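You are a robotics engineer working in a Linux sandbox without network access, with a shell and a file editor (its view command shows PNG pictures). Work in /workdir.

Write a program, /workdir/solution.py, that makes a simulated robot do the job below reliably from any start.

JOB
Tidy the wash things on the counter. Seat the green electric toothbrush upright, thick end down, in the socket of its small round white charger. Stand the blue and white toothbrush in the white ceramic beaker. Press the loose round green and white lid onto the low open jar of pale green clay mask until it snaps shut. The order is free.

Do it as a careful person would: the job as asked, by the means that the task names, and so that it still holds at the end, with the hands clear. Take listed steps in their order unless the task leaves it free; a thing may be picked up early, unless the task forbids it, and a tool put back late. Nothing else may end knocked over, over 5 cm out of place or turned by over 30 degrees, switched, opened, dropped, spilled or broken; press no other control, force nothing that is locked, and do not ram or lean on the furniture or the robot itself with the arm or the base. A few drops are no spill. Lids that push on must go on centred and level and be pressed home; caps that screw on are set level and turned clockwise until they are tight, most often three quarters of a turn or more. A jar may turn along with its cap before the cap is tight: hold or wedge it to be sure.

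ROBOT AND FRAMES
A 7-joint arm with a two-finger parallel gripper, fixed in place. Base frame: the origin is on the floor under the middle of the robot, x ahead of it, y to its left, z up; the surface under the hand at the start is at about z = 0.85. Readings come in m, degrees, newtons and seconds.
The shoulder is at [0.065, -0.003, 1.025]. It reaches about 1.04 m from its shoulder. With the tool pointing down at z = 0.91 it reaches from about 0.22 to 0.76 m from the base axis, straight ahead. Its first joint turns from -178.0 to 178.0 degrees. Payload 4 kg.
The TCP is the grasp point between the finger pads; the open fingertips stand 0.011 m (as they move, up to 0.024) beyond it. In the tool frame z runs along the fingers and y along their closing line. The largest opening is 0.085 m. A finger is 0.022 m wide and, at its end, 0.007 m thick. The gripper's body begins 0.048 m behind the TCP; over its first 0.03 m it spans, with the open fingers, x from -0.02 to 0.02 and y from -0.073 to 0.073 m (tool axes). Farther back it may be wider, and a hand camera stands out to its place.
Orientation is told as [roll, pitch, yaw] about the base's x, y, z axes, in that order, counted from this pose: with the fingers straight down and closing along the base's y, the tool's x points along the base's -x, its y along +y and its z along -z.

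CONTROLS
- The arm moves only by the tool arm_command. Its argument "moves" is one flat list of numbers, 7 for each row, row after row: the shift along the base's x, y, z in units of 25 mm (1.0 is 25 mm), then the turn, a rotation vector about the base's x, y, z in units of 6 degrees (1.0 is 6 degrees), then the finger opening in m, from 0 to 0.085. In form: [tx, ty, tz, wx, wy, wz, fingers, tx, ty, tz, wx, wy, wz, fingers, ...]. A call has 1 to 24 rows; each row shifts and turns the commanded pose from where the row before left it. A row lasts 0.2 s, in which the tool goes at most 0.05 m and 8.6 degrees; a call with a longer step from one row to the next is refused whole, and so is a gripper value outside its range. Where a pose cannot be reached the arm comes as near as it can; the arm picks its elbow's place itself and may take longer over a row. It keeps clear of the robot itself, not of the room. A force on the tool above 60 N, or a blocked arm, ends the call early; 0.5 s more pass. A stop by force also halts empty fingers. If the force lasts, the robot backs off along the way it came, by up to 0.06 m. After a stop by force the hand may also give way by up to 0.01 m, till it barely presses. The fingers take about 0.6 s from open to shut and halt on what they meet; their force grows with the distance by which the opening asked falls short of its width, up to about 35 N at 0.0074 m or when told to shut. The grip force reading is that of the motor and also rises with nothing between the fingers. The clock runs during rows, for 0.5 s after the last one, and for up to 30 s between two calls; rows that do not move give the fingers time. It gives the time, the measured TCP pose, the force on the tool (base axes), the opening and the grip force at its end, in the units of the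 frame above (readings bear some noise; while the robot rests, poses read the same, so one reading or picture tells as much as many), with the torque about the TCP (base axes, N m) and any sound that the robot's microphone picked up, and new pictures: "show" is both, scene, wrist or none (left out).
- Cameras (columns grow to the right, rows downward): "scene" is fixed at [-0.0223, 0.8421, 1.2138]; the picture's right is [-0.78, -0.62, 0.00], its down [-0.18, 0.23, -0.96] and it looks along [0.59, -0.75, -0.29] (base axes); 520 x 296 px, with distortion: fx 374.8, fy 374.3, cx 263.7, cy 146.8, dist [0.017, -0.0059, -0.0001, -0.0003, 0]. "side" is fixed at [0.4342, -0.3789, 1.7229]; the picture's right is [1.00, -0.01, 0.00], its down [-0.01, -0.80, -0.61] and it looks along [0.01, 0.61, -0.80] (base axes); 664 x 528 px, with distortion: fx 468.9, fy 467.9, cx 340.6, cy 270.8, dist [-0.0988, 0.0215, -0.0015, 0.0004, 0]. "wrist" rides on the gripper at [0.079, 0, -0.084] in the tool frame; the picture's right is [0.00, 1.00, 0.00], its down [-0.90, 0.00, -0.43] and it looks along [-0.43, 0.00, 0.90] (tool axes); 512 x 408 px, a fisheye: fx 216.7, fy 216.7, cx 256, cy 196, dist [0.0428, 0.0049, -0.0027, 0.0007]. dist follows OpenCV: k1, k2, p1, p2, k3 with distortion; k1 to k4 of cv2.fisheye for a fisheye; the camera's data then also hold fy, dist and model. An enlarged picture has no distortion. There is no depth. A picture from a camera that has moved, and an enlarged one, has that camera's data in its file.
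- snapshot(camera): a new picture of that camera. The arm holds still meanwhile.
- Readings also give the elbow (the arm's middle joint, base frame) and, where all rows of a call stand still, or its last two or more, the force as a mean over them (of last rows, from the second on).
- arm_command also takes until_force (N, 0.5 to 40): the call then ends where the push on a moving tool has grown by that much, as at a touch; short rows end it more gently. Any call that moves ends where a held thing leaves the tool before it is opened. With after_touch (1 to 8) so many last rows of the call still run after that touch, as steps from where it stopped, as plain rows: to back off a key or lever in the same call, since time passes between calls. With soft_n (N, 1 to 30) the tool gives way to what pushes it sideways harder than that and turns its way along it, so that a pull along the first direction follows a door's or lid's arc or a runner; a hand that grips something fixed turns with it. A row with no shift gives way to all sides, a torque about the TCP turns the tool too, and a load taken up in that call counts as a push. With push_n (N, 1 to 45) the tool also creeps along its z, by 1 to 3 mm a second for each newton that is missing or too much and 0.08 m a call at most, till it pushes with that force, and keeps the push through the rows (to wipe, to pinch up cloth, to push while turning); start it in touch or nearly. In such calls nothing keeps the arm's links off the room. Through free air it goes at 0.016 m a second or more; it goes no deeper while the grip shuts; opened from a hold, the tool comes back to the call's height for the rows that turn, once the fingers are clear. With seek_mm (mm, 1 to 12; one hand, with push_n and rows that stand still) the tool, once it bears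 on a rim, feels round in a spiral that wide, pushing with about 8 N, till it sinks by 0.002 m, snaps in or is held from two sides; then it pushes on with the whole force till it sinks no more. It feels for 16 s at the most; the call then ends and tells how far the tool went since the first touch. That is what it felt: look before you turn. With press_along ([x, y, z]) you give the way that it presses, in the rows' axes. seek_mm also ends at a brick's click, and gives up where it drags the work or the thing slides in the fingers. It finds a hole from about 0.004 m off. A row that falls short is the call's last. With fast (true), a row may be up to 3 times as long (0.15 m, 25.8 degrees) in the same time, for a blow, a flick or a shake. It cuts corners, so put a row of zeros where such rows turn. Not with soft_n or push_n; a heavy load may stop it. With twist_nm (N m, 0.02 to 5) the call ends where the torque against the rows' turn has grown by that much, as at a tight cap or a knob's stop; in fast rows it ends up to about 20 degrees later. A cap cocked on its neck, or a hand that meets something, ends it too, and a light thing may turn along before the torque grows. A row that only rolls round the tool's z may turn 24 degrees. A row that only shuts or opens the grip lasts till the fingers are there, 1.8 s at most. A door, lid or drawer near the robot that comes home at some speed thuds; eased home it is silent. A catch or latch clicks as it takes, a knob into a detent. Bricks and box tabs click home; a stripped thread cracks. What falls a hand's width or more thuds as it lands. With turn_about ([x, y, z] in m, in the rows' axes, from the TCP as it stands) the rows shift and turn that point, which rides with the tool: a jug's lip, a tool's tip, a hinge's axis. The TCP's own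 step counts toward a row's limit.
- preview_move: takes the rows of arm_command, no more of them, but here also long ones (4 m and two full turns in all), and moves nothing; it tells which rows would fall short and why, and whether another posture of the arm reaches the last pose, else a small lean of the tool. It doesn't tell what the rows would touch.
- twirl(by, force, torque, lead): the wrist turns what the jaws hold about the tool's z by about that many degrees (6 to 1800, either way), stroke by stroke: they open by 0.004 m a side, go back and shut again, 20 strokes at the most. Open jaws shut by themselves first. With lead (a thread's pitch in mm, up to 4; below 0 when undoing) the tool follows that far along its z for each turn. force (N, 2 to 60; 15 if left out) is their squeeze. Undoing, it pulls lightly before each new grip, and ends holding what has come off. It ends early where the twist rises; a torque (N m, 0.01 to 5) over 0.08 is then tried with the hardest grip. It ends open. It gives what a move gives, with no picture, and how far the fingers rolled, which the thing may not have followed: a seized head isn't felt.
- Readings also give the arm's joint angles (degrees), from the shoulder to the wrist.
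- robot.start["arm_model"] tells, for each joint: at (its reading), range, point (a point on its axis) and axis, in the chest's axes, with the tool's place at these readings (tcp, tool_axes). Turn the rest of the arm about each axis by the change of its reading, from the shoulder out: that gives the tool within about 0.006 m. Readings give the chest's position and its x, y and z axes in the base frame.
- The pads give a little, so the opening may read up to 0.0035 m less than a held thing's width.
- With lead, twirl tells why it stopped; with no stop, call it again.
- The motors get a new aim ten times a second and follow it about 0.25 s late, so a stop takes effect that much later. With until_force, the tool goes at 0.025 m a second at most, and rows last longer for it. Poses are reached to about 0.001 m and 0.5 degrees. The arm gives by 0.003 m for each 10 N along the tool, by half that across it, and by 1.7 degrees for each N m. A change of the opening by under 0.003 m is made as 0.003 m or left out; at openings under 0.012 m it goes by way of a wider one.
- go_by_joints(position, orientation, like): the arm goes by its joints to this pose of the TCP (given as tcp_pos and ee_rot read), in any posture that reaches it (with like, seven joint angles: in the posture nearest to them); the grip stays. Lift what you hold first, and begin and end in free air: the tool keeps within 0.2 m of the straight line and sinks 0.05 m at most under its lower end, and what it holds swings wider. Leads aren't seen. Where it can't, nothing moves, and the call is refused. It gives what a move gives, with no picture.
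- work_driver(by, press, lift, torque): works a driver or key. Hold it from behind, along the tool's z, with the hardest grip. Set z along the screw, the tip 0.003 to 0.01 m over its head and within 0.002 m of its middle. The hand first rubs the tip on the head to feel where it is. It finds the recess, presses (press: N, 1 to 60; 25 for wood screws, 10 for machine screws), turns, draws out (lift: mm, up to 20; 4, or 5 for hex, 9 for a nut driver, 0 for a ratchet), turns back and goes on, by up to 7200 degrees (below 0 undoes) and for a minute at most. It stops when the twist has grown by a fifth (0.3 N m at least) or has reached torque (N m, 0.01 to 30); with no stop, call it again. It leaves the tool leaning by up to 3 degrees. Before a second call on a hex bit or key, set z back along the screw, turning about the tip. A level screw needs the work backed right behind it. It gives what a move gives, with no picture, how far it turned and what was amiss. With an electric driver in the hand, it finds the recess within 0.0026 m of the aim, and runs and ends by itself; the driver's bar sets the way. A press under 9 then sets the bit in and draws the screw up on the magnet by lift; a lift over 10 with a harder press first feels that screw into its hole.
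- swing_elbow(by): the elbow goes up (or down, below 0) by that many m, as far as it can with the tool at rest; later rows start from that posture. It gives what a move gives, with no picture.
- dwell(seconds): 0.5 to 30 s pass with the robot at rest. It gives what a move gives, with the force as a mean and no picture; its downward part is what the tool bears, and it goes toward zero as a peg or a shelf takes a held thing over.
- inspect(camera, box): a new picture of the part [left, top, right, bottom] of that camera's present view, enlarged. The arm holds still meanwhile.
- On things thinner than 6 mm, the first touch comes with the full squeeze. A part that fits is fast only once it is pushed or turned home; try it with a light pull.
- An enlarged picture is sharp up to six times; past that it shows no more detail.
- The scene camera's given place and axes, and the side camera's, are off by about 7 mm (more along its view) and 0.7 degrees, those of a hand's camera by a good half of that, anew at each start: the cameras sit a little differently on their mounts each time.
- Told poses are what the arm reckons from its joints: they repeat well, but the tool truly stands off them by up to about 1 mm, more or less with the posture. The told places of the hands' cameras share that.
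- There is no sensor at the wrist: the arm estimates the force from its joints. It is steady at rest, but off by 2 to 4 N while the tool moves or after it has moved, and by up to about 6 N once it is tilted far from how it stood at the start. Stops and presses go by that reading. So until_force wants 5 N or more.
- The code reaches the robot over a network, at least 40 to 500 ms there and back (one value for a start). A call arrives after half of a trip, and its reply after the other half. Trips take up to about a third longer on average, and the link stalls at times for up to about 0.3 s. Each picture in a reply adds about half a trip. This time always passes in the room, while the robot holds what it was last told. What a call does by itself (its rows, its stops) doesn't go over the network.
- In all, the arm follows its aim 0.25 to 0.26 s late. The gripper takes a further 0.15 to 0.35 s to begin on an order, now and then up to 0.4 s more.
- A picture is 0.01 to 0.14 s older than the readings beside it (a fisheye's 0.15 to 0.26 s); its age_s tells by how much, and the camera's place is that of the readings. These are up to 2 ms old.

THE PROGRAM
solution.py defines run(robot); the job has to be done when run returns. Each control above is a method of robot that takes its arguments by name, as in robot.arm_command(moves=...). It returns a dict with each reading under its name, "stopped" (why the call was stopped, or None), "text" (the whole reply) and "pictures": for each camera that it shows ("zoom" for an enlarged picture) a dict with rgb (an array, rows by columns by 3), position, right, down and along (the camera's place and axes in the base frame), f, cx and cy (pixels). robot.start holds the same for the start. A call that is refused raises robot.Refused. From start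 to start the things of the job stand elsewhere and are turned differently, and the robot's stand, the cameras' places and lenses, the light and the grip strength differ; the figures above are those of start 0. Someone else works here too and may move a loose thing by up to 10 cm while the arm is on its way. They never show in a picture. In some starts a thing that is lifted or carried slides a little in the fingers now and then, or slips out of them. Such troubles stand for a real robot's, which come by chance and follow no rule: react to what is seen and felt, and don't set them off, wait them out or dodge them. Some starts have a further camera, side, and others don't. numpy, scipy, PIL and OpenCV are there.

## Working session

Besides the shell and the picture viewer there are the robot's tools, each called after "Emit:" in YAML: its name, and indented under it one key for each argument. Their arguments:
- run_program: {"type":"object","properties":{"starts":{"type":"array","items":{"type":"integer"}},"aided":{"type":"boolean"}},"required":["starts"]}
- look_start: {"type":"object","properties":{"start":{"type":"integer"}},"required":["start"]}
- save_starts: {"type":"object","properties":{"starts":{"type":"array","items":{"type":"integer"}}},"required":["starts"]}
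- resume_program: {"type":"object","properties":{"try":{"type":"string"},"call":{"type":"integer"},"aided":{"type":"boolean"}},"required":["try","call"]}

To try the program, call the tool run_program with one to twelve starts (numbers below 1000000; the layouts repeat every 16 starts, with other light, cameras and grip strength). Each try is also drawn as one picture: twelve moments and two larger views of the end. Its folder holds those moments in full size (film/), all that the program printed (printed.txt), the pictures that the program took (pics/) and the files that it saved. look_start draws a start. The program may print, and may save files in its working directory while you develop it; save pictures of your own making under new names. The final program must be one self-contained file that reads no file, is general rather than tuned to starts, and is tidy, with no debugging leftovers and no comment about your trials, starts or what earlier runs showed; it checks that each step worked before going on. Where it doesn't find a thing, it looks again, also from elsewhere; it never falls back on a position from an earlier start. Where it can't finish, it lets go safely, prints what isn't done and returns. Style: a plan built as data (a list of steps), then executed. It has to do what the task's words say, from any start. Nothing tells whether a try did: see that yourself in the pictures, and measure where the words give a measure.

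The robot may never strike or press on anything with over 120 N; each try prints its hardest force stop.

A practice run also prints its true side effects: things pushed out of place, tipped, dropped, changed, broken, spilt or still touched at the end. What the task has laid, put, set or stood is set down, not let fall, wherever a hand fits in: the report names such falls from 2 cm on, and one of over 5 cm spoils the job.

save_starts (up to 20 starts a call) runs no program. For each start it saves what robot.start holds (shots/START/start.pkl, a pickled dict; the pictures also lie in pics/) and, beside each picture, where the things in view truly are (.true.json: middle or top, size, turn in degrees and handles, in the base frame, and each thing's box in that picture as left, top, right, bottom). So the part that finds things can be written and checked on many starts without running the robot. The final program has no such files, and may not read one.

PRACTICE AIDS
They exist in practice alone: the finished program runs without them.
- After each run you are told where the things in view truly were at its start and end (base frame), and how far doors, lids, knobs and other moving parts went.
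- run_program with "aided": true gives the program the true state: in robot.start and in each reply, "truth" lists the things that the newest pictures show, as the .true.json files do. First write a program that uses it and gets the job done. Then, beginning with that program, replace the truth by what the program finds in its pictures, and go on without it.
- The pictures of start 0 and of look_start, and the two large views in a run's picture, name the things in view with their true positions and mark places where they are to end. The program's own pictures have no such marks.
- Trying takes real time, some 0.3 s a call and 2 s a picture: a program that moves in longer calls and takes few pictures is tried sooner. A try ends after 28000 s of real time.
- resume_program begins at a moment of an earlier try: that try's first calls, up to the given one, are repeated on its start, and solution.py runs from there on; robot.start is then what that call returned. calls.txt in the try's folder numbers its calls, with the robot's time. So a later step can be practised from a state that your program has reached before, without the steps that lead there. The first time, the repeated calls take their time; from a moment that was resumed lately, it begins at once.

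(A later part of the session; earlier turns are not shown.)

Emit:
run_program:
  starts: [32,33,34,35,36,37,38,39,40,41,43,47]
  aided: true

```text
start 32: the program ran to its end; ended at 237 s after 167 calls; force stops 0; side effects: none; picture: runs/013_start32/film.png
truly, at the start (base frame, m): electric toothbrush middle [0.303, 0.274, 0.864], turned -138.0 degrees; charging cup top [0.669, 0.54, 0.863], turned 132.0 degrees; toothbrush middle [0.434, 0.176, 0.858], turned 42.0 degrees; brush mug top [0.651, 0.403, 0.857], turned 89.0 degrees; clay mask jar middle [0.596, -0.112, 0.875], turned -136.0 degrees; toothbrush key middle [0.307, 0.269, 0.878], slid to -0.0 (shut 0.0, open 0.002); tumbler middle [0.541, 0.292, 0.903], turned 132.0 degrees; coaster middle [0.541, 0.292, 0.852], turned 132.0 degrees; tumbler middle [0.497, 0.387, 0.903], turned 132.0 degrees; coaster middle [0.497, 0.387, 0.852], turned 132.0 degrees
truly, at the end (base frame, m): electric toothbrush middle [0.666, 0.538, 0.978], turned 149.0 degrees; charging cup top [0.669, 0.54, 0.863], turned 132.0 degrees; toothbrush middle [0.654, 0.426, 0.949], turned 82.0 degrees; brush mug top [0.651, 0.403, 0.857], turned 89.0 degrees; clay mask jar middle [0.596, -0.112, 0.875], turned -136.0 degrees; lid middle [0.596, -0.112, 0.898], turned -77.0 degrees; lid middle [0.8, 0.001, 0.932], turned -38.0 degrees; small shower gel bottle middle [0.8, 0.001, 0.893], turned -38.0 degrees; lid middle [0.801, 0.135, 0.938], turned -53.0 degrees; lid middle [0.767, 0.173, 0.938], turned -44.0 degrees; small shampoo bottle middle [0.801, 0.135, 0.899], turned -53.0 degrees; small conditioner bottle middle [0.767, 0.173, 0.899], turned -44.0 degrees; guest tray middle [0.718, 0.182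, 0.861], turned 132.0 degrees; nail brush middle [0.903, 0.079, 0.867], turned -153.0 degrees; tumbler middle [0.541, 0.292, 0.903], turned 132.0 degrees; coaster middle [0.541, 0.292, 0.852], turned 132.0 degrees
truly, parts that move: toothbrush key slides from 0 (shut) to 2 (open) mm: -0 at the start, -0 to -0 on the way, -0 at the end; hair dryer switch slides from 0 (shut) to 16 (open) mm: 0 at the start, 0 to 0 on the way, 0 at the end; make-up mirror light key slides from 0 (shut) to 2 (open) mm: -0 at the start, -0 to -0 on the way, -0 at the end
the MB has to be laid down and gripped anew.
All done.

start 33: the program ran to its end; ended at 164 s after 131 calls; force stops 0; side effects: none; picture: runs/013_start33/film.png
truly, at the start (base frame, m): electric toothbrush middle [0.341, 0.255, 0.864], turned -137.0 degrees; charging cup top [0.701, 0.53, 0.863], turned 133.0 degrees; toothbrush middle [0.476, 0.08, 0.858], turned 29.0 degrees; brush mug top [0.701, 0.399, 0.857], turned -130.0 degrees; clay mask jar middle [0.527, -0.053, 0.875], turned 0.0 degrees; toothbrush key middle [0.346, 0.25, 0.878], slid to -0.0 (shut 0.0, open 0.002); hair dryer middle [0.451, 0.531, 0.888], turned 133.0 degrees; hair dryer switch middle [0.495, 0.498, 0.904], slid to 0.0 (shut 0.0, open 0.016); tumbler middle [0.532, 0.373, 0.903], turned 133.0 degrees; coaster middle [0.532, 0.373, 0.852], turned 133.0 degrees; soap dish middle [0.211, 0.688, 0.862], turned 137.0 degrees; tumbler middle [0.579, 0.279, 0.903], turned 133.0 degrees; coaster middle [0.579, 0.279, 0.852], turned 133.0 degrees; bar of soap middle [0.298, 0.756, 0.865], turned 125.0 degrees
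truly, at the end (base frame, m): electric toothbrush middle [0.699, 0.529, 0.978], turned 147.0 degrees; charging cup top [0.701, 0.53, 0.863], turned 133.0 degrees; toothbrush middle [0.711, 0.411, 0.941], turned 50.0 degrees; brush mug top [0.701, 0.399, 0.857], turned -130.0 degrees; clay mask jar middle [0.528, -0.053, 0.875], turned 0.0 degrees; lid middle [0.528, -0.053, 0.898], turned -11.0 degrees; lid middle [0.845, -0.006, 0.932], turned -37.0 degrees; small shower gel bottle middle [0.845, -0.006, 0.893], turned -37.0 degrees; tumbler middle [0.579, 0.279, 0.903], turned 133.0 degrees; guest tray middle [0.759, 0.174, 0.861], turned 133.0 degrees; lid middle [0.808, 0.165, 0.938], turned -43.0 degrees; lid middle [0.842, 0.128, 0.938], turned -52.0 degrees; coaster middle [0.579, 0.279, 0.852], turned 133.0 degrees; small conditioner bottle middle [0.808, 0.165, 0.899], turned -43.0 degrees; small shampoo bottle middle [0.842, 0.128, 0.899], turned -52.0 degrees; tumbler middle [0.532, 0.373, 0.903], turned 133.0 degrees
truly, parts that move: toothbrush key slides from 0 (shut) to 2 (open) mm: -0 at the start, -0 to -0 on the way, -0 at the end; hair dryer switch slides from 0 (shut) to 16 (open) mm: 0 at the start, 0 to 0 on the way, 0 at the end; left cupboard door turns from 0 (shut) to 100 (open) degrees: 0 at the start, 0 to 0 on the way, 0 at the end; top right drawer slides from 0 (shut) to 420 (open) mm: 0 at the start, 0 to 0 on the way, 0 at the end
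All done.

start 34: the program ran to its end; ended at 187 s after 147 calls; force stops 0; side effects: none; picture: runs/013_start34/film.png
truly, at the start (base frame, m): electric toothbrush middle [0.351, 0.012, 0.864], turned -174.0 degrees; charging cup top [0.803, 0.016, 0.863], turned 96.0 degrees; toothbrush middle [0.428, -0.329, 0.858], turned 32.0 degrees; clay mask jar middle [0.36, -0.471, 0.875], turned -3.0 degrees; toothbrush key middle [0.352, 0.006, 0.878], slid to -0.0 (shut 0.0, open 0.002); tumbler middle [0.555, -0.111, 0.903], turned 96.0 degrees; tumbler middle [0.574, -0.008, 0.903], turned 96.0 degrees; coaster middle [0.555, -0.111, 0.852], turned 96.0 degrees; coaster middle [0.574, -0.008, 0.852], turned 96.0 degrees; hair dryer middle [0.604, 0.167, 0.888], turned 96.0 degrees; lid middle [0.67, -0.34, 0.938], turned -80.0 degrees
truly, at the end (base frame, m): electric toothbrush middle [0.801, 0.015, 0.978], turned 114.0 degrees; charging cup top [0.803, 0.016, 0.863], turned 96.0 degrees; toothbrush middle [0.806, -0.325, 0.941], turned -3.0 degrees; clay mask jar middle [0.36, -0.472, 0.875], turned -3.0 degrees; lid middle [0.36, -0.472, 0.898], turned -39.0 degrees; lid middle [0.596, -0.499, 0.932], turned -74.0 degrees; small shower gel bottle middle [0.596, -0.499, 0.893], turned -74.0 degrees; lid middle [0.675, -0.39, 0.938], turned -89.0 degrees; lid middle [0.67, -0.34, 0.938], turned -80.0 degrees; small shampoo bottle middle [0.675, -0.39, 0.899], turned -89.0 degrees; small conditioner bottle middle [0.67, -0.34, 0.899], turned -80.0 degrees; guest tray middle [0.636, -0.304, 0.861], turned 96.0 degrees; nail brush middle [0.726, -0.495, 0.867], turned 171.0 degrees; tumbler middle [0.555, -0.111, 0.903], turned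 96.0 degrees; coaster middle [0.555, -0.111, 0.852], turned 96.0 degrees; top right drawer middle [0.515, -0.687, 0.667], slid to 0.0 (shut 0.0, open 0.42)
truly, parts that move: toothbrush key slides from 0 (shut) to 2 (open) mm: -0 at the start, -0 to -0 on the way, -0 at the end; hair dryer switch slides from 0 (shut) to 16 (open) mm: 0 at the start, 0 to 0 on the way, 0 at the end; top left drawer slides from 0 (shut) to 420 (open) mm: 0 at the start, 0 to 0 on the way, 0 at the end; left cupboard door turns from 0 (shut) to 100 (open) degrees: 0 at the start, 0 to 0 on the way, 0 at the end; top right drawer slides from 0 (shut) to 420 (open) mm: 0 at the start, 0 to 0 on the way, 0 at the end
All done.

start 35: the program ran to its end; ended at 221 s after 161 calls; force stops 0; side effects: none; picture: runs/013_start35/film.png
truly, at the start (base frame, m): electric toothbrush middle [0.312, 0.307, 0.864], turned -128.0 degrees; charging cup top [0.624, 0.634, 0.863], turned 142.0 degrees; toothbrush middle [0.484, 0.175, 0.858], turned 45.0 degrees; brush mug top [0.59, 0.5, 0.857], turned -111.0 degrees; clay mask jar middle [0.643, 0.188, 0.875], turned -8.0 degrees; toothbrush key middle [0.317, 0.303, 0.878], slid to -0.0 (shut 0.0, open 0.002)
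truly, at the end (base frame, m): electric toothbrush middle [0.624, 0.631, 0.978], turned 147.0 degrees; charging cup top [0.624, 0.634, 0.863], turned 142.0 degrees; toothbrush middle [0.602, 0.519, 0.949], turned 61.0 degrees; brush mug top [0.59, 0.5, 0.857], turned -111.0 degrees; clay mask jar middle [0.643, 0.188, 0.875], turned -8.0 degrees; lid middle [0.643, 0.188, 0.898], turned -140.0 degrees; lid middle [0.787, 0.291, 0.938], turned -34.0 degrees; lid middle [0.826, 0.26, 0.938], turned -43.0 degrees; guest tray middle [0.737, 0.292, 0.861], turned 142.0 degrees; small conditioner bottle middle [0.787, 0.291, 0.899], turned -34.0 degrees; lid middle [0.85, 0.127, 0.932], turned -28.0 degrees; small shampoo bottle middle [0.826, 0.26, 0.899], turned -43.0 degrees; tumbler middle [0.543, 0.368, 0.903], turned 142.0 degrees; small shower gel bottle middle [0.85, 0.127, 0.893], turned -28.0 degrees; coaster middle [0.543, 0.368, 0.852], turned 142.0 degrees; nail brush middle [0.938, 0.224, 0.867], turned -143.0 degrees
truly, parts that move: toothbrush key slides from 0 (shut) to 2 (open) mm: -0 at the start, -0 to -0 on the way, -0 at the end; hair dryer switch slides from 0 (shut) to 16 (open) mm: 0 at the start, 0 to 0 on the way, 0 at the end; top left drawer slides from 0 (shut) to 420 (open) mm: 0 at the start, 0 to 0 on the way, 0 at the end; left cupboard door turns from 0 (shut) to 100 (open) degrees: 0 at the start, 0 to 0 on the way, 0 at the end; top right drawer slides from 0 (shut) to 420 (open) mm: 0 at the start, 0 to 0 on the way, 0 at the end
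it slipped out of the fingers.
All done.

start 36: the program ran to its end; ended at 180 s after 130 calls; force stops 0; side effects: none; picture: runs/013_start36/film.png
truly, at the start (base frame, m): electric toothbrush middle [0.321, 0.266, 0.864], turned -141.0 degrees; charging cup top [0.698, 0.516, 0.863], turned 129.0 degrees; toothbrush middle [0.641, 0.086, 0.858], turned 133.0 degrees; brush mug top [0.809, 0.303, 0.857], turned -71.0 degrees; clay mask jar middle [0.591, -0.037, 0.875], turned -83.0 degrees; tumbler middle [0.559, 0.274, 0.903], turned 129.0 degrees; toothbrush key middle [0.325, 0.261, 0.878], slid to -0.0 (shut 0.0, open 0.002); coaster middle [0.559, 0.274, 0.852], turned 129.0 degrees; lid middle [0.78, 0.144, 0.938], turned -47.0 degrees; tumbler middle [0.519, 0.371, 0.903], turned 129.0 degrees; guest tray middle [0.731, 0.157, 0.861], turned 129.0 degrees; small conditioner bottle middle [0.78, 0.144, 0.899], turned -47.0 degrees; coaster middle [0.519, 0.371, 0.852], turned 129.0 degrees; lid middle [0.811, 0.106, 0.938], turned -56.0 degrees; lid middle [0.805, -0.029, 0.932], turned -41.0 degrees; small shampoo bottle middle [0.811, 0.106, 0.899], turned -56.0 degrees
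truly, at the end (base frame, m): electric toothbrush middle [0.696, 0.515, 0.978], turned 147.0 degrees; charging cup top [0.698, 0.516, 0.863], turned 129.0 degrees; toothbrush middle [0.822, 0.311, 0.941], turned 36.0 degrees; brush mug top [0.809, 0.303, 0.857], turned -71.0 degrees; clay mask jar middle [0.591, -0.037, 0.875], turned -83.0 degrees; lid middle [0.591, -0.037, 0.898], turned -116.0 degrees; lid middle [0.805, -0.029, 0.932], turned -41.0 degrees; small shower gel bottle middle [0.805, -0.029, 0.893], turned -41.0 degrees; lid middle [0.78, 0.144, 0.938], turned -47.0 degrees; lid middle [0.811, 0.106, 0.938], turned -56.0 degrees; guest tray middle [0.731, 0.157, 0.861], turned 129.0 degrees; small conditioner bottle middle [0.78, 0.144, 0.899], turned -47.0 degrees; small shampoo bottle middle [0.811, 0.106, 0.899], turned -56.0 degrees; tumbler middle [0.559, 0.274, 0.903], turned 129.0 degrees; coaster middle [0.559, 0.274, 0.852], turned 129.0 degrees; nail brush middle [0.912, 0.045, 0.867], turned -156.0 degrees
truly, parts that move: toothbrush key slides from 0 (shut) to 2 (open) mm: -0 at the start, -0 to -0 on the way, -0 at the end; hair dryer switch slides from 0 (shut) to 16 (open) mm: 0 at the start, 0 to 0 on the way, 0 at the end; top left drawer slides from 0 (shut) to 420 (open) mm: 0 at the start, 0 to 0 on the way, 0 at the end; left cupboard door turns from 0 (shut) to 100 (open) degrees: 0 at the start, 0 to 0 on the way, 0 at the end; top right drawer slides from 0 (shut) to 420 (open) mm: 0 at the start, 0 to 0 on the way, 0 at the end
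All done.

start 37: the program ran to its end; ended at 196 s after 132 calls; force stops 0; side effects: none; picture: runs/013_start37/film.png
truly, at the start (base frame, m): electric toothbrush middle [0.06, 0.369, 0.864], turned -90.0 degrees; charging cup top [0.104, 0.819, 0.863], turned 180.0 degrees; toothbrush middle [0.281, 0.384, 0.858], turned 150.0 degrees; brush mug top [0.187, 0.688, 0.857], turned -5.0 degrees; clay mask jar middle [0.47, 0.344, 0.875], turned -68.0 degrees; toothbrush key middle [0.066, 0.369, 0.878], slid to -0.0 (shut 0.0, open 0.002); tumbler middle [0.204, 0.559, 0.903], turned 180.0 degrees; tumbler middle [0.104, 0.589, 0.903], turned 180.0 degrees; coaster middle [0.204, 0.559, 0.852], turned 180.0 degrees; coaster middle [0.104, 0.589, 0.852], turned 180.0 degrees; hair dryer middle [-0.067, 0.637, 0.888], turned 180.0 degrees; toothbrush beaker middle [0.187, 0.688, 0.903], turned -5.0 degrees; hair dryer switch middle [-0.014, 0.647, 0.904], slid to 0.0 (shut 0.0, open 0.016)
truly, at the end (base frame, m): electric toothbrush middle [0.105, 0.817, 0.978], turned -162.0 degrees; charging cup top [0.104, 0.819, 0.863], turned 180.0 degrees; toothbrush middle [0.172, 0.704, 0.949], turned 133.0 degrees; brush mug top [0.187, 0.688, 0.857], turned -5.0 degrees; clay mask jar middle [0.47, 0.344, 0.875], turned -68.0 degrees; lid middle [0.47, 0.344, 0.898], turned -42.0 degrees; lid middle [0.594, 0.558, 0.932], turned 10.0 degrees; small shower gel bottle middle [0.594, 0.558, 0.893], turned 10.0 degrees; lid middle [0.494, 0.648, 0.938], turned -5.0 degrees; lid middle [0.444, 0.648, 0.938], turned 4.0 degrees; guest tray middle [0.404, 0.618, 0.861], turned 180.0 degrees; small shampoo bottle middle [0.494, 0.648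, 0.899], turned -5.0 degrees; small conditioner bottle middle [0.444, 0.648, 0.899], turned 4.0 degrees; tumbler middle [0.204, 0.559, 0.903], turned 180.0 degrees; coaster middle [0.204, 0.559, 0.852], turned 180.0 degrees; nail brush middle [0.604, 0.688, 0.867], turned -105.0 degrees
truly, parts that move: toothbrush key slides from 0 (shut) to 2 (open) mm: -0 at the start, -0 to -0 on the way, -0 at the end; hair dryer switch slides from 0 (shut) to 16 (open) mm: 0 at the start, 0 to 0 on the way, 0 at the end; top left drawer slides from 0 (shut) to 420 (open) mm: 0 at the start, 0 to 0 on the way, 0 at the end; left cupboard door turns from 0 (shut) to 100 (open) degrees: 0 at the start, 0 to 0 on the way, 0 at the end; top right drawer slides from 0 (shut) to 420 (open) mm: 0 at the start, 0 to 0 on the way, 0 at the end
All done.

start 38: the program ran to its end; ended at 168 s after 129 calls; force stops 0; side effects: none; picture: runs/013_start38/film.png
truly, at the start (base frame, m): electric toothbrush middle [0.317, 0.289, 0.864], turned -137.0 degrees; charging cup top [0.677, 0.563, 0.863], turned 133.0 degrees; toothbrush middle [0.498, -0.038, 0.858], turned 129.0 degrees; brush mug top [0.61, 0.455, 0.857], turned 18.0 degrees; clay mask jar middle [0.625, 0.004, 0.875], turned -50.0 degrees; tumbler middle [0.554, 0.313, 0.903], turned 133.0 degrees; coaster middle [0.554, 0.313, 0.852], turned 133.0 degrees; tumbler middle [0.508, 0.406, 0.903], turned 133.0 degrees
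truly, at the end (base frame, m): electric toothbrush middle [0.675, 0.561, 0.978], turned 150.0 degrees; charging cup top [0.677, 0.563, 0.863], turned 133.0 degrees; toothbrush middle [0.623, 0.473, 0.949], turned 56.0 degrees; brush mug top [0.61, 0.455, 0.857], turned 18.0 degrees; clay mask jar middle [0.625, 0.004, 0.875], turned -50.0 degrees; lid middle [0.625, 0.004, 0.898], turned -128.0 degrees; lid middle [0.819, 0.027, 0.932], turned -37.0 degrees; small shower gel bottle middle [0.819, 0.027, 0.893], turned -37.0 degrees; lid middle [0.817, 0.161, 0.938], turned -52.0 degrees; lid middle [0.783, 0.198, 0.938], turned -43.0 degrees; small shampoo bottle middle [0.817, 0.161, 0.899], turned -52.0 degrees; small conditioner bottle middle [0.783, 0.198, 0.899], turned -43.0 degrees; guest tray middle [0.734, 0.207, 0.861], turned 133.0 degrees; tumbler middle [0.554, 0.313, 0.903], turned 133.0 degrees; nail brush middle [0.921, 0.108, 0.867], turned -152.0 degrees; coaster middle [0.554, 0.313, 0.852], turned 133.0 degrees
truly, parts that move: hair dryer switch slides from 0 (shut) to 16 (open) mm: 0 at the start, 0 to 0 on the way, 0 at the end; toothbrush key slides from 0 (shut) to 2 (open) mm: -0 at the start, -0 to -0 on the way, -0 at the end; top left drawer slides from 0 (shut) to 420 (open) mm: 0 at the start, 0 to 0 on the way, 0 at the end; left cupboard door turns from 0 (shut) to 100 (open) degrees: 0 at the start, 0 to 0 on the way, 0 at the end; right cupboard door turns from 0 (shut) to 100 (open) degrees: 0 at the start, 0 to 0 on the way, 0 at the end; make-up mirror light key slides from 0 (shut) to 2 (open) mm: -0 at the start, -0 to -0 on the way, -0 at the end
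All done.

start 39: the program ran to its end; ended at 223 s after 160 calls; force stops 0; side effects: none; picture: runs/013_start39/film.png
truly, at the start (base frame, m): electric toothbrush middle [0.379, 0.028, 0.864], turned -177.0 degrees; charging cup top [0.831, 0.009, 0.863], turned 93.0 degrees; toothbrush middle [0.336, -0.238, 0.858], turned -22.0 degrees; brush mug top [0.73, -0.078, 0.857], turned -21.0 degrees; clay mask jar middle [0.329, -0.654, 0.875], turned -146.0 degrees; lid middle [0.6, -0.495, 0.932], turned -77.0 degrees; lid middle [0.681, -0.34, 0.938], turned -83.0 degrees; lid middle [0.684, -0.39, 0.938], turned -92.0 degrees; small shower gel bottle middle [0.6, -0.495, 0.893], turned -77.0 degrees; small conditioner bottle middle [0.681, -0.34, 0.899], turned -83.0 degrees; guest tray middle [0.649, -0.302, 0.861], turned 93.0 degrees; lid middle [0.432, -0.544, 0.855], turned 93.0 degrees; small shampoo bottle middle [0.684, -0.39, 0.899], turned -92.0 degrees; tumbler middle [0.577, -0.105, 0.903], turned 93.0 degrees; coaster middle [0.577, -0.105, 0.852], turned 93.0 degrees; nail brush middle [0.73, -0.497, 0.867], turned 168.0 degrees
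truly, at the end (base frame, m): electric toothbrush middle [0.829, 0.009, 0.978], turned 110.0 degrees; charging cup top [0.831, 0.009, 0.863], turned 93.0 degrees; toothbrush middle [0.746, -0.063, 0.949], turned 44.0 degrees; brush mug top [0.73, -0.078, 0.857], turned -21.0 degrees; clay mask jar middle [0.329, -0.653, 0.875], turned -146.0 degrees; lid middle [0.329, -0.653, 0.898], turned -24.0 degrees; lid middle [0.6, -0.495, 0.932], turned -77.0 degrees; small shower gel bottle middle [0.6, -0.495, 0.893], turned -77.0 degrees; top right drawer middle [0.51, -0.679, 0.667], slid to 0.0 (shut 0.0, open 0.42); face cloth middle [0.685, -0.727, 0.853], its own corners [[0.83, -0.848, 0.853], [0.811, -0.601, 0.853], [0.557, -0.615, 0.853], [0.576, -0.862, 0.853]], 100% lying open
truly, parts that move: toothbrush key slides from 0 (shut) to 2 (open) mm: -0 at the start, -0 to -0 on the way, -0 at the end; hair dryer switch slides from 0 (shut) to 16 (open) mm: 0 at the start, 0 to 0 on the way, 0 at the end; make-up mirror light key slides from 0 (shut) to 2 (open) mm: -0 at the start, -0 to -0 on the way, -0 at the end; top right drawer slides from 0 (shut) to 420 (open) mm: 0 at the start, 0 to 0 on the way, 0 at the end
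the MB is not where it was.
All done.

start 40: the program ran to its end; ended at 283 s after 204 calls; force stops 0; side effects: none; picture: runs/013_start40/film.png
truly, at the start (base frame, m): electric toothbrush middle [0.306, 0.29, 0.864], turned -134.0 degrees; charging cup top [0.651, 0.583, 0.863], turned 136.0 degrees; toothbrush middle [0.515, -0.023, 0.858], turned 131.0 degrees; brush mug top [0.675, 0.475, 0.857], turned -159.0 degrees; clay mask jar middle [0.625, 0.005, 0.875], turned -144.0 degrees; hair dryer middle [0.401, 0.572, 0.888], turned 136.0 degrees; tumbler middle [0.491, 0.418, 0.903], turned 136.0 degrees; hair dryer switch middle [0.447, 0.541, 0.904], slid to 0.0 (shut 0.0, open 0.016); coaster middle [0.491, 0.418, 0.852], turned 136.0 degrees
truly, at the end (base frame, m): electric toothbrush middle [0.65, 0.582, 0.978], turned 152.0 degrees; charging cup top [0.651, 0.583, 0.863], turned 136.0 degrees; toothbrush middle [0.689, 0.493, 0.949], turned 52.0 degrees; brush mug top [0.675, 0.475, 0.857], turned -159.0 degrees; clay mask jar middle [0.625, 0.005, 0.875], turned -144.0 degrees; lid middle [0.625, 0.005, 0.898], turned -111.0 degrees; lid middle [0.822, 0.056, 0.932], turned -34.0 degrees; small shower gel bottle middle [0.822, 0.056, 0.893], turned -34.0 degrees; lid middle [0.813, 0.19, 0.938], turned -49.0 degrees; lid middle [0.777, 0.225, 0.938], turned -40.0 degrees; small shampoo bottle middle [0.813, 0.19, 0.899], turned -49.0 degrees; small conditioner bottle middle [0.777, 0.225, 0.899], turned -40.0 degrees; guest tray middle [0.728, 0.231, 0.861], turned 136.0 degrees; tumbler middle [0.542, 0.327, 0.903], turned 137.0 degrees; nail brush middle [0.92, 0.142, 0.867], turned -149.0 degrees; coaster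 middle [0.542, 0.327, 0.852], turned 136.0 degrees
truly, parts that move: hair dryer switch slides from 0 (shut) to 16 (open) mm: 0 at the start, 0 to 0 on the way, 0 at the end; toothbrush key slides from 0 (shut) to 2 (open) mm: -0 at the start, -0 to -0 on the way, -0 at the end
it slipped out of the fingers.
the MB has to be laid down and gripped anew.
All done.

start 41: the program ran to its end; ended at 221 s after 134 calls; force stops 0; side effects: none; picture: runs/013_start41/film.png
truly, at the start (base frame, m): electric toothbrush middle [0.016, 0.377, 0.864], turned -87.0 degrees; charging cup top [0.036, 0.829, 0.863], turned -177.0 degrees; toothbrush middle [0.227, 0.459, 0.858], turned -170.0 degrees; brush mug top [0.09, 0.722, 0.857], turned -116.0 degrees; clay mask jar middle [0.272, 0.367, 0.875], turned 118.0 degrees; toothbrush key middle [0.023, 0.377, 0.878], slid to -0.0 (shut 0.0, open 0.002); hair dryer middle [-0.125, 0.638, 0.888], turned -177.0 degrees; hair dryer switch middle [-0.072, 0.65, 0.904], slid to 0.0 (shut 0.0, open 0.016); tumbler middle [0.049, 0.599, 0.903], turned -177.0 degrees; coaster middle [0.049, 0.599, 0.852], turned -177.0 degrees; soap dish middle [-0.4, 0.555, 0.862], turned -173.0 degrees; tumbler middle [0.15, 0.574, 0.903], turned -177.0 degrees; coaster middle [0.15, 0.574, 0.852], turned -177.0 degrees; bar of soap middle [-0.396, 0.665, 0.865], turned 175.0 degrees
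truly, at the end (base frame, m): electric toothbrush middle [0.037, 0.827, 0.978], turned -162.0 degrees; charging cup top [0.036, 0.829, 0.863], turned -177.0 degrees; toothbrush middle [0.084, 0.737, 0.941], turned 120.0 degrees; brush mug top [0.09, 0.722, 0.857], turned -116.0 degrees; clay mask jar middle [0.273, 0.367, 0.875], turned 118.0 degrees; lid middle [0.273, 0.367, 0.898], turned -41.0 degrees; tumbler middle [0.15, 0.574, 0.903], turned -177.0 degrees; coaster middle [0.15, 0.574, 0.852], turned -177.0 degrees; guest tray middle [0.347, 0.645, 0.861], turned -177.0 degrees; lid middle [0.385, 0.677, 0.938], turned 7.0 degrees; tumbler middle [0.049, 0.599, 0.903], turned -177.0 degrees; small conditioner bottle middle [0.385, 0.677, 0.899], turned 7.0 degrees; lid middle [0.435, 0.68, 0.938], turned -2.0 degrees; lid middle [0.54, 0.595, 0.932], turned 13.0 degrees; coaster middle [0.049, 0.599, 0.852], turned -177.0 degrees; small shampoo bottle middle [0.435, 0.68, 0.899], turned -2.0 degrees
truly, parts that move: toothbrush key slides from 0 (shut) to 2 (open) mm: -0 at the start, -0 to -0 on the way, -0 at the end; hair dryer switch slides from 0 (shut) to 16 (open) mm: 0 at the start, 0 to 0 on the way, 0 at the end
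Looking from short of a viewpoint: the arm did not get where it was se
All done.

start 43: the program ran to its end; ended at 322 s after 199 calls; force stops 0; side effects: none; picture: runs/013_start43/film.png
truly, at the start (base frame, m): electric toothbrush middle [0.377, 0.05, 0.864], turned -174.0 degrees; charging cup top [0.83, 0.051, 0.863], turned 96.0 degrees; toothbrush middle [0.516, -0.433, 0.858], turned -91.0 degrees; brush mug top [0.717, 0.046, 0.857], turned 62.0 degrees; clay mask jar middle [0.383, -0.393, 0.875], turned -136.0 degrees; toothbrush key middle [0.378, 0.043, 0.878], slid to -0.0 (shut 0.0, open 0.002); tumbler middle [0.581, -0.075, 0.903], turned 96.0 degrees; tumbler middle [0.601, 0.028, 0.903], turned 96.0 degrees; coaster middle [0.581, -0.075, 0.852], turned 96.0 degrees; coaster middle [0.601, 0.028, 0.852], turned 96.0 degrees; hair dryer middle [0.631, 0.203, 0.888], turned 96.0 degrees; hair dryer switch middle [0.647, 0.151, 0.904], slid to 0.0 (shut 0.0, open 0.016)
truly, at the end (base frame, m): electric toothbrush middle [0.828, 0.05, 0.978], turned 114.0 degrees; charging cup top [0.83, 0.051, 0.863], turned 96.0 degrees; toothbrush middle [0.724, 0.06, 0.941], turned 62.0 degrees; brush mug top [0.717, 0.046, 0.857], turned 62.0 degrees; clay mask jar middle [0.383, -0.393, 0.875], turned -136.0 degrees; lid middle [0.383, -0.393, 0.898], turned -110.0 degrees; lid middle [0.62, -0.463, 0.932], turned -74.0 degrees; small shower gel bottle middle [0.62, -0.463, 0.893], turned -74.0 degrees; lid middle [0.7, -0.354, 0.938], turned -89.0 degrees; lid middle [0.695, -0.304, 0.938], turned -80.0 degrees; small shampoo bottle middle [0.7, -0.354, 0.899], turned -89.0 degrees; guest tray middle [0.661, -0.268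, 0.861], turned 96.0 degrees; small conditioner bottle middle [0.695, -0.304, 0.899], turned -80.0 degrees; tumbler middle [0.581, -0.075, 0.903], turned 96.0 degrees; nail brush middle [0.75, -0.459, 0.867], turned 171.0 degrees; coaster middle [0.581, -0.075, 0.852], turned 96.0 degrees
truly, parts that move: toothbrush key slides from 0 (shut) to 2 (open) mm: -0 at the start, -0 to -0 on the way, -0 at the end; hair dryer switch slides from 0 (shut) to 16 (open) mm: 0 at the start, 0 to 0 on the way, 0 at the end; top left drawer slides from 0 (shut) to 420 (open) mm: 0 at the start, 0 to 0 on the way, 0 at the end; left cupboard door turns from 0 (shut) to 100 (open) degrees: 0 at the start, 0 to 0 on the way, 0 at the end; top right drawer slides from 0 (shut) to 420 (open) mm: 0 at the start, 0 to 0 on the way, 0 at the end
the MB has to be laid down and gripped anew.
the MB is not where it was.
All done.

start 47: the program ran to its end; ended at 162 s after 129 calls; force stops 0; side effects: none; picture: runs/013_start47/film.png
truly, at the start (base frame, m): electric toothbrush middle [0.321, 0.23, 0.864], turned -135.0 degrees; charging cup top [0.669, 0.519, 0.863], turned 135.0 degrees; toothbrush middle [0.565, 0.072, 0.858], turned 145.0 degrees; brush mug top [0.766, 0.368, 0.857], turned -51.0 degrees; clay mask jar middle [0.612, -0.163, 0.875], turned 43.0 degrees; toothbrush key middle [0.326, 0.225, 0.878], slid to -0.0 (shut 0.0, open 0.002); hair dryer middle [0.42, 0.51, 0.888], turned 135.0 degrees; tumbler middle [0.508, 0.355, 0.903], turned 135.0 degrees; coaster middle [0.508, 0.355, 0.852], turned 135.0 degrees; tumbler middle [0.557, 0.264, 0.903], turned 135.0 degrees; coaster middle [0.557, 0.264, 0.852], turned 135.0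 degrees; soap dish middle [0.174, 0.658, 0.862], turned 139.0 degrees
truly, at the end (base frame, m): electric toothbrush middle [0.669, 0.518, 0.978], turned 148.0 degrees; charging cup top [0.669, 0.519, 0.863], turned 135.0 degrees; toothbrush middle [0.776, 0.388, 0.949], turned 64.0 degrees; clay mask jar middle [0.613, -0.163, 0.875], turned 43.0 degrees; lid middle [0.613, -0.163, 0.898], turned -3.0 degrees; lid middle [0.835, -0.011, 0.932], turned -35.0 degrees; small shower gel bottle middle [0.835, -0.011, 0.893], turned -35.0 degrees; lid middle [0.827, 0.123, 0.938], turned -50.0 degrees; lid middle [0.791, 0.159, 0.938], turned -41.0 degrees; small shampoo bottle middle [0.827, 0.123, 0.899], turned -50.0 degrees; small conditioner bottle middle [0.791, 0.159, 0.899], turned -41.0 degrees; guest tray middle [0.742, 0.165, 0.861], turned 135.0 degrees; nail brush middle [0.933, 0.074, 0.867], turned -150.0 degrees; tumbler middle [0.557, 0.264, 0.903], turned 135.0 degrees
truly, parts that move: toothbrush key slides from 0 (shut) to 2 (open) mm: -0 at the start, -0 to -0 on the way, -0 at the end; hair dryer switch slides from 0 (shut) to 16 (open) mm: 0 at the start, 0 to 0 on the way, 0 at the end; top left drawer slides from 0 (shut) to 420 (open) mm: 0 at the start, 0 to 0 on the way, 0 at the end; left cupboard door turns from 0 (shut) to 100 (open) degrees: 0 at the start, 0 to 0 on the way, 0 at the end; top right drawer slides from 0 (shut) to 420 (open) mm: 0 at the start, 0 to 0 on the way, 0 at the end
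All done.
```

```bash
cd /workdir/dev && cat build.sh && wc -l src/*.py && cat src/a_head.py src/b_arm.py
```

```text
#!/bin/bash
cd /workdir; cat dev/src/*.py > dev/sol.py
if [ "$1" = final ]; then grep -v '# DEV$' dev/sol.py > solution.py; elif [ -n "$1" ]; then cat dev/sol.py "$@" > solution.py; fi
  150 src/a_head.py
  167 src/b_arm.py
  135 src/c_view.py
   47 src/d_calib.py
  390 src/e_things.py
  335 src/f_job.py
  278 src/g_steps.py
 1502 total
"""Tidy the wash things: electric toothbrush into its charger, toothbrush into the beaker, lid onto the jar.

The hand camera surveys the counter, is calibrated on the stone's grain and finds the six things by their
shape and colour. PLAN, at the end of the file, lists the steps; each looks before it acts and checks its result.
Lengths are in metres and angles in degrees; places are in the base frame unless said otherwise.
"""
import itertools
from dataclasses import dataclass

import cv2
import numpy as np
from scipy import ndimage
from scipy.optimize import least_squares
from scipy.spatial.transform import Rotation

UP = np.array([0.0, 0.0, 1.0])
SIX_WAYS = np.r_[np.eye(3), -np.eye(3)]
TOOL_DOWN = np.diag([-1.0, 1.0, -1.0])
COUNTER_Z = 0.85


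class Setback(Exception):
    """A step did not work; its chore is begun again from a fresh look."""


class Impasse(Setback):
    """Beginning again would not help."""


# ---------------------------------------------------------------------------------------------- geometry

def unit(v):
    return v / np.linalg.norm(v, axis=-1, keepdims=True)


def heading(angle):
    """The level unit vector at this angle from the base's x."""
    return np.array([np.cos(np.radians(angle)), np.sin(np.radians(angle)), 0.0])


def bearing(v):
    return np.degrees(np.arctan2(v[1], v[0]))


def wrap(angle):
    return (angle + 180.0) % 360.0 - 180.0


def angle_between(a, b):
    return np.degrees(np.arctan2(np.linalg.norm(np.cross(a, b)), np.dot(a, b)))


def turn(vector):
    """The matrix of a rotation vector."""
    return Rotation.from_rotvec(vector, degrees=True).as_matrix()


def turn_vector(matrix):
    return Rotation.from_matrix(matrix).as_rotvec(degrees=True)


def turn_onto(a, b):
    """The rotation vector of the shortest turn that takes direction a to direction b."""
    axis = np.cross(a, b)
    return axis / max(np.linalg.norm(axis), 1e-9) * angle_between(a, b)


def tool_axes(yaw, lean):
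    """The tool's axes at this yaw, its fingers leaning from straight down toward the camera's side."""
    return turn(UP * yaw) @ TOOL_DOWN @ turn([0.0, lean, 0.0])


def apart(a, b):
    """The level distance between two places."""
    return float(np.hypot(a[0] - b[0], a[1] - b[1]))


def at_height(place, z):
    return np.array([place[0], place[1], z])


def across_axis(axis):
    """Two unit vectors square to the axis and to each other."""
    return np.linalg.svd(axis[None])[2][1:]


def circle(centre, axis, radius, count):
    angles = np.linspace(0, 2 * np.pi, count, endpoint=False)
    return centre + radius * np.column_stack([np.cos(angles), np.sin(angles)]) @ across_axis(axis)


class Grid:
    """A level raster round a place; its rows run along the base's x and its columns along y."""

    def __init__(self, centre, half, step):
        self.step = step
        count = np.round(np.broadcast_to(half, 2) / step).astype(int)
        self.origin = np.asarray(centre[:2]) - count * step
        self.shape = tuple(2 * count + 1)
        self.xy = self.origin + step * np.indices(self.shape).transpose(1, 2, 0)

    def points(self, z):
        return np.dstack([self.xy, np.full(self.shape, z)])

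    def cell(self, points):
        return (np.asarray(points)[..., :2] - self.origin) / self.step

    def ring(self, inner, outer):
        """A kernel that averages over a ring."""
        reach = int(outer / self.step) + 1
        radius = self.step * np.hypot(*np.mgrid[-reach:reach + 1, -reach:reach + 1])
        kernel = np.clip(0.5 + np.minimum(radius - inner, outer - radius) / self.step, 0, 1)
        return (kernel / kernel.sum()).astype(np.float32)


# ---------------------------------------------------------------------------------------------- the hand

WIDE = 0.085


def fingertip(opening):
    """How far the fingertips stand beyond the TCP; they swing forward as they shut."""
    return 0.024 - 0.93 * (0.057 - np.sqrt(0.057 ** 2 - max(opening / 2 - 0.005, 0) ** 2))


def gripper_boxes(opening):
    """The gripper as boxes (x, y and z range) in the tool frame, each mirrored in y."""
    pad, tip = opening / 2, fingertip(opening)
    return [((-0.011, 0.011), (pad, pad + 0.008), (tip - 0.012, tip)),
            ((-0.011, 0.011), (pad, pad + 0.014), (tip - 0.040, tip - 0.012)),
            ((-0.018, 0.018), (min(pad, 0.025), pad + 0.032), (tip - 0.070, tip - 0.040)),
            ((-0.020, 0.020), (0, 0.064 + 0.2 * pad), (-0.098, -0.057))]


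WRIST_BOXES = [((-0.036, 0.036), (0, 0.036), (-0.160, -0.098)),     # coupling
               ((-0.042, 0.042), (0, 0.042), (-0.300, -0.160)),     # last link
               ((-0.056, -0.030), (0, 0.016), (-0.117, -0.078)),    # connector
               ((0.062, 0.101), (0, 0.015), (-0.113, -0.078)),      # hand camera
               ((0.036, 0.081), (0, 0.047), (-0.161, -0.138))]      # the arm's own sensor head


def box_points(boxes, spacing):
    parts = []
    for box in boxes:
        ticks = [np.linspace(low, high, int(np.ceil((high - low) / spacing)) + 1) for low, high in box]
        points = np.stack(np.meshgrid(*ticks), -1).reshape(-1, 3)
        parts += [points, points * [1, -1, 1]]
    return np.concatenate(parts)


# ----------------------------------------------------------------------------------------------- the arm

TOUCH = 10      # newtons; well over what the force reading does by itself in a move


class Arm:
    """Moves the tool along smooth paths and keeps the latest readings."""

    def __init__(self, robot):
        self.robot = robot
        self.opening = WIDE
        self.unfolded = False
        self.sounds = []
        self.read(robot.start)
        model = robot.start["arm_model"]
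        joints = np.array(model["point"])
        self.shoulder = at_height(joints[0], joints[1][2]) + robot.start["chest position"]
        self.upper_arm = np.linalg.norm(joints[3] - joints[1])
        self.forearm = np.linalg.norm(joints[5] - joints[3])
        self.hand = np.linalg.norm(model["tcp"] - joints[5])
        self.longest = self.upper_arm + self.forearm - 0.004

    def read(self, reply):
        self.place = np.array(reply["tcp_pos"])
        self.axes = Rotation.from_euler("xyz", reply["ee_rot"], degrees=True).as_matrix() @ TOOL_DOWN
        self.width = reply["grip_width"]
        self.elbow = np.array(reply["elbow"])
        self.roll = reply["joint angles"][6]
        self.sounds += [line for line in reply["text"].splitlines() if line.startswith("heard")]
        return reply["stopped"]

    def has_heard(self, word):
        return any(word in sound for sound in self.sounds)

    def reach(self, place, along):
        """With the elbow up: the distance from shoulder to wrist, and the forearm's direction."""
        span = place - self.hand * along - self.shoulder
        stretch = np.linalg.norm(span)
        cosine = (self.forearm ** 2 + stretch ** 2 - self.upper_arm ** 2) / (2 * self.forearm * stretch)
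        dip = np.degrees(np.arccos(np.clip(cosine, -1, 1)))
        return stretch, turn(unit(np.cross(UP, span)) * dip) @ unit(span)

    def posture(self, place, axes):
        """With the elbow up: the arm's stretch, the wrist's bend and the last joint's roll."""
        along = axes[:, 2]
        stretch, forearm = self.reach(place, along)
        roll = np.degrees(np.arctan2(forearm @ axes[:, 1], forearm @ axes[:, 0]))
        return stretch, angle_between(forearm, along), roll

    def can_reach(self, place, axes):
        stretch, bend, _ = self.posture(place, axes)
        wrist = place - self.hand * axes[:, 2]
        return 0.28 < stretch < self.longest and 18 < bend < 110 and apart(wrist, self.shoulder) > 0.2

    def drawn_in(self, place, along):
        """The place, moved toward the base as far as the arm's length needs."""
        span = place - self.hand * along - self.shoulder
        excess = np.hypot(*span[:2]) - np.sqrt(self.longest ** 2 - span[2] ** 2)
        return place - max(excess, 0) * heading(bearing(span))

    def send(self, rows, **options):
        moves = [float(value) for row in rows for value in (*row, self.opening)]
        stopped = self.read(self.robot.arm_command(moves=moves, **options))
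        if stopped and "left the tool" in stopped:
            raise Setback("it slipped out of the fingers")
        return stopped

    def rest(self, rows=1, **options):
        return self.send(np.zeros((rows, 6)), **options)

    def grip(self, opening):
        self.opening = opening
        self.rest(2)

    def rows_to(self, poses):
        poses = [(self.place, self.axes), *poses]
        return np.array([[*(b[0] - a[0]) / 0.025, *turn_vector(b[1] @ a[1].T) / 6.0]
                         for a, b in zip(poses, poses[1:])])

    def follow(self, path, speed=0.2, exact=True):
        """Follow path(0..1) -> (place, axes), easing in and out of each call."""
        shares = np.linspace(0, 1, 61)
        rows = self.rows_to([path(share) for share in shares[1:]])
        effort = np.maximum(np.linalg.norm(rows[:, :3], axis=1) * 0.025 / (0.2 * speed),
                            np.linalg.norm(rows[:, 3:], axis=1) * 6.0 / 7.5)
        effort = np.r_[0, np.cumsum(effort + 1e-6)]
        calls = int(np.ceil(effort[-1] / 20))
        for call in range(calls):
            count = int(np.ceil(effort[-1] / calls)) + 2
            pace = np.minimum(np.minimum(np.arange(1, count + 1), np.arange(count, 0, -1)), 3)
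            marks = np.interp((call + np.cumsum(pace) / pace.sum()) * effort[-1] / calls, effort, shares)
            stopped = self.send([*self.rows_to([path(mark) for mark in marks]), np.zeros(6)])
            if stopped:
                raise Setback(f"a move was cut short ({stopped})")
        place, axes = path(1.0)
        astray = np.linalg.norm(place - self.place) > 0.006 or np.linalg.norm(turn_vector(axes @ self.axes.T)) > 3
        if exact and astray:
            raise Setback("the arm did not get where it was sent")

    def line(self, place, axes=None, speed=0.15, exact=True):
        start, start_axes = self.place, self.axes
        spin = np.zeros(3) if axes is None else turn_vector(axes @ start_axes.T)
        self.follow(lambda s: (start + s * (place - start), turn(s * spin) @ start_axes), speed, exact)

    def arc(self, place, axes, arch=0.0):
        """A path round the base that arches upward, and rolls the wrist the way that misses its end stop."""
        start, end, start_along = self.place - self.shoulder, place - self.shoulder, self.axes[:, 2]
        first = self.roll + wrap(self.posture(self.place, self.axes)[2] - self.roll)
        last = self.posture(place, axes)[2]
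        if abs(first + wrap(last - first)) < 185 or abs(wrap(last - first)) < 10:
            last = first + wrap(last - first)
        sweep, tilt = wrap(bearing(end) - bearing(start)), turn_onto(start_along, axes[:, 2])

        def path(s):
            radius = (1 - s) * np.hypot(*start[:2]) + s * np.hypot(*end[:2])
            here = self.shoulder + radius * heading(bearing(start) + s * sweep)
            here[2] += (1 - s) * start[2] + s * end[2] + 4 * s * (1 - s) * arch
            along = turn(s * tilt) @ start_along
            here = self.drawn_in(here, along)
            forearm = self.reach(here, along)[1]
            across = turn(-along * (first + s * (last - first))) @ unit(forearm - (forearm @ along) * along)
            return here, np.column_stack([across, np.cross(along, across), along])

        return path

    def would_pass(self, poses):
        """Ask the robot whether it gets through these poses, clear of itself."""
        moves = [float(value) for row in self.rows_to(poses) for value in (*row, self.opening)]
        try:
            return "would fall short" not in self.robot.preview_move(moves=moves)["text"]
        except self.robot.Refused:
            return False

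    def feel(self, shift, step=0.003):
        """Creep by this shift; tell whether something stopped the tool on the way."""
        count = int(np.clip(np.ceil(np.linalg.norm(shift) / step), 1, 24))
        return bool(self.send([[*shift / count / 0.025, 0, 0, 0]] * count, until_force=TOUCH))

    def push(self, force):
        self.rest(8, push_n=force)

    def ease_off(self):
        """After a push the arm's aim lies deep in the work; take it back till the tool lifts."""
        pressed = self.place
        for _ in range(4):
            if np.linalg.norm(self.place - pressed) < 0.008:
                self.send([[*-0.25 * self.axes[:, 2], 0, 0, 0]] * 4 + [np.zeros(6)])

    def lift_elbow(self):
        """Over many moves the elbow wanders sideways, and the joints toward their ends."""
        along = self.axes[:, 2]
        highest = self.place - self.hand * along - self.forearm * self.reach(self.place, along)[1]
        if np.linalg.norm(highest - self.elbow) > 0.09:
            self.read(self.robot.swing_elbow(by=float(np.clip(highest[2] - self.elbow[2], 0.02, 0.3))))

    def unfold(self, place, axes):
        """Take up the plain elbow-up posture at this pose."""
        self.unfolded = True
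        like = [bearing(place - self.shoulder), 20, 0, 80, 0, 70, self.posture(place, axes)[2]]
        angles = Rotation.from_matrix(axes @ TOOL_DOWN).as_euler("xyz", degrees=True)
        try:
            self.read(self.robot.go_by_joints(position=place.tolist(), orientation=angles.tolist(),
                                              like=[float(angle) for angle in like]))
        except self.robot.Refused:
            self.follow(self.arc(place, axes))
```

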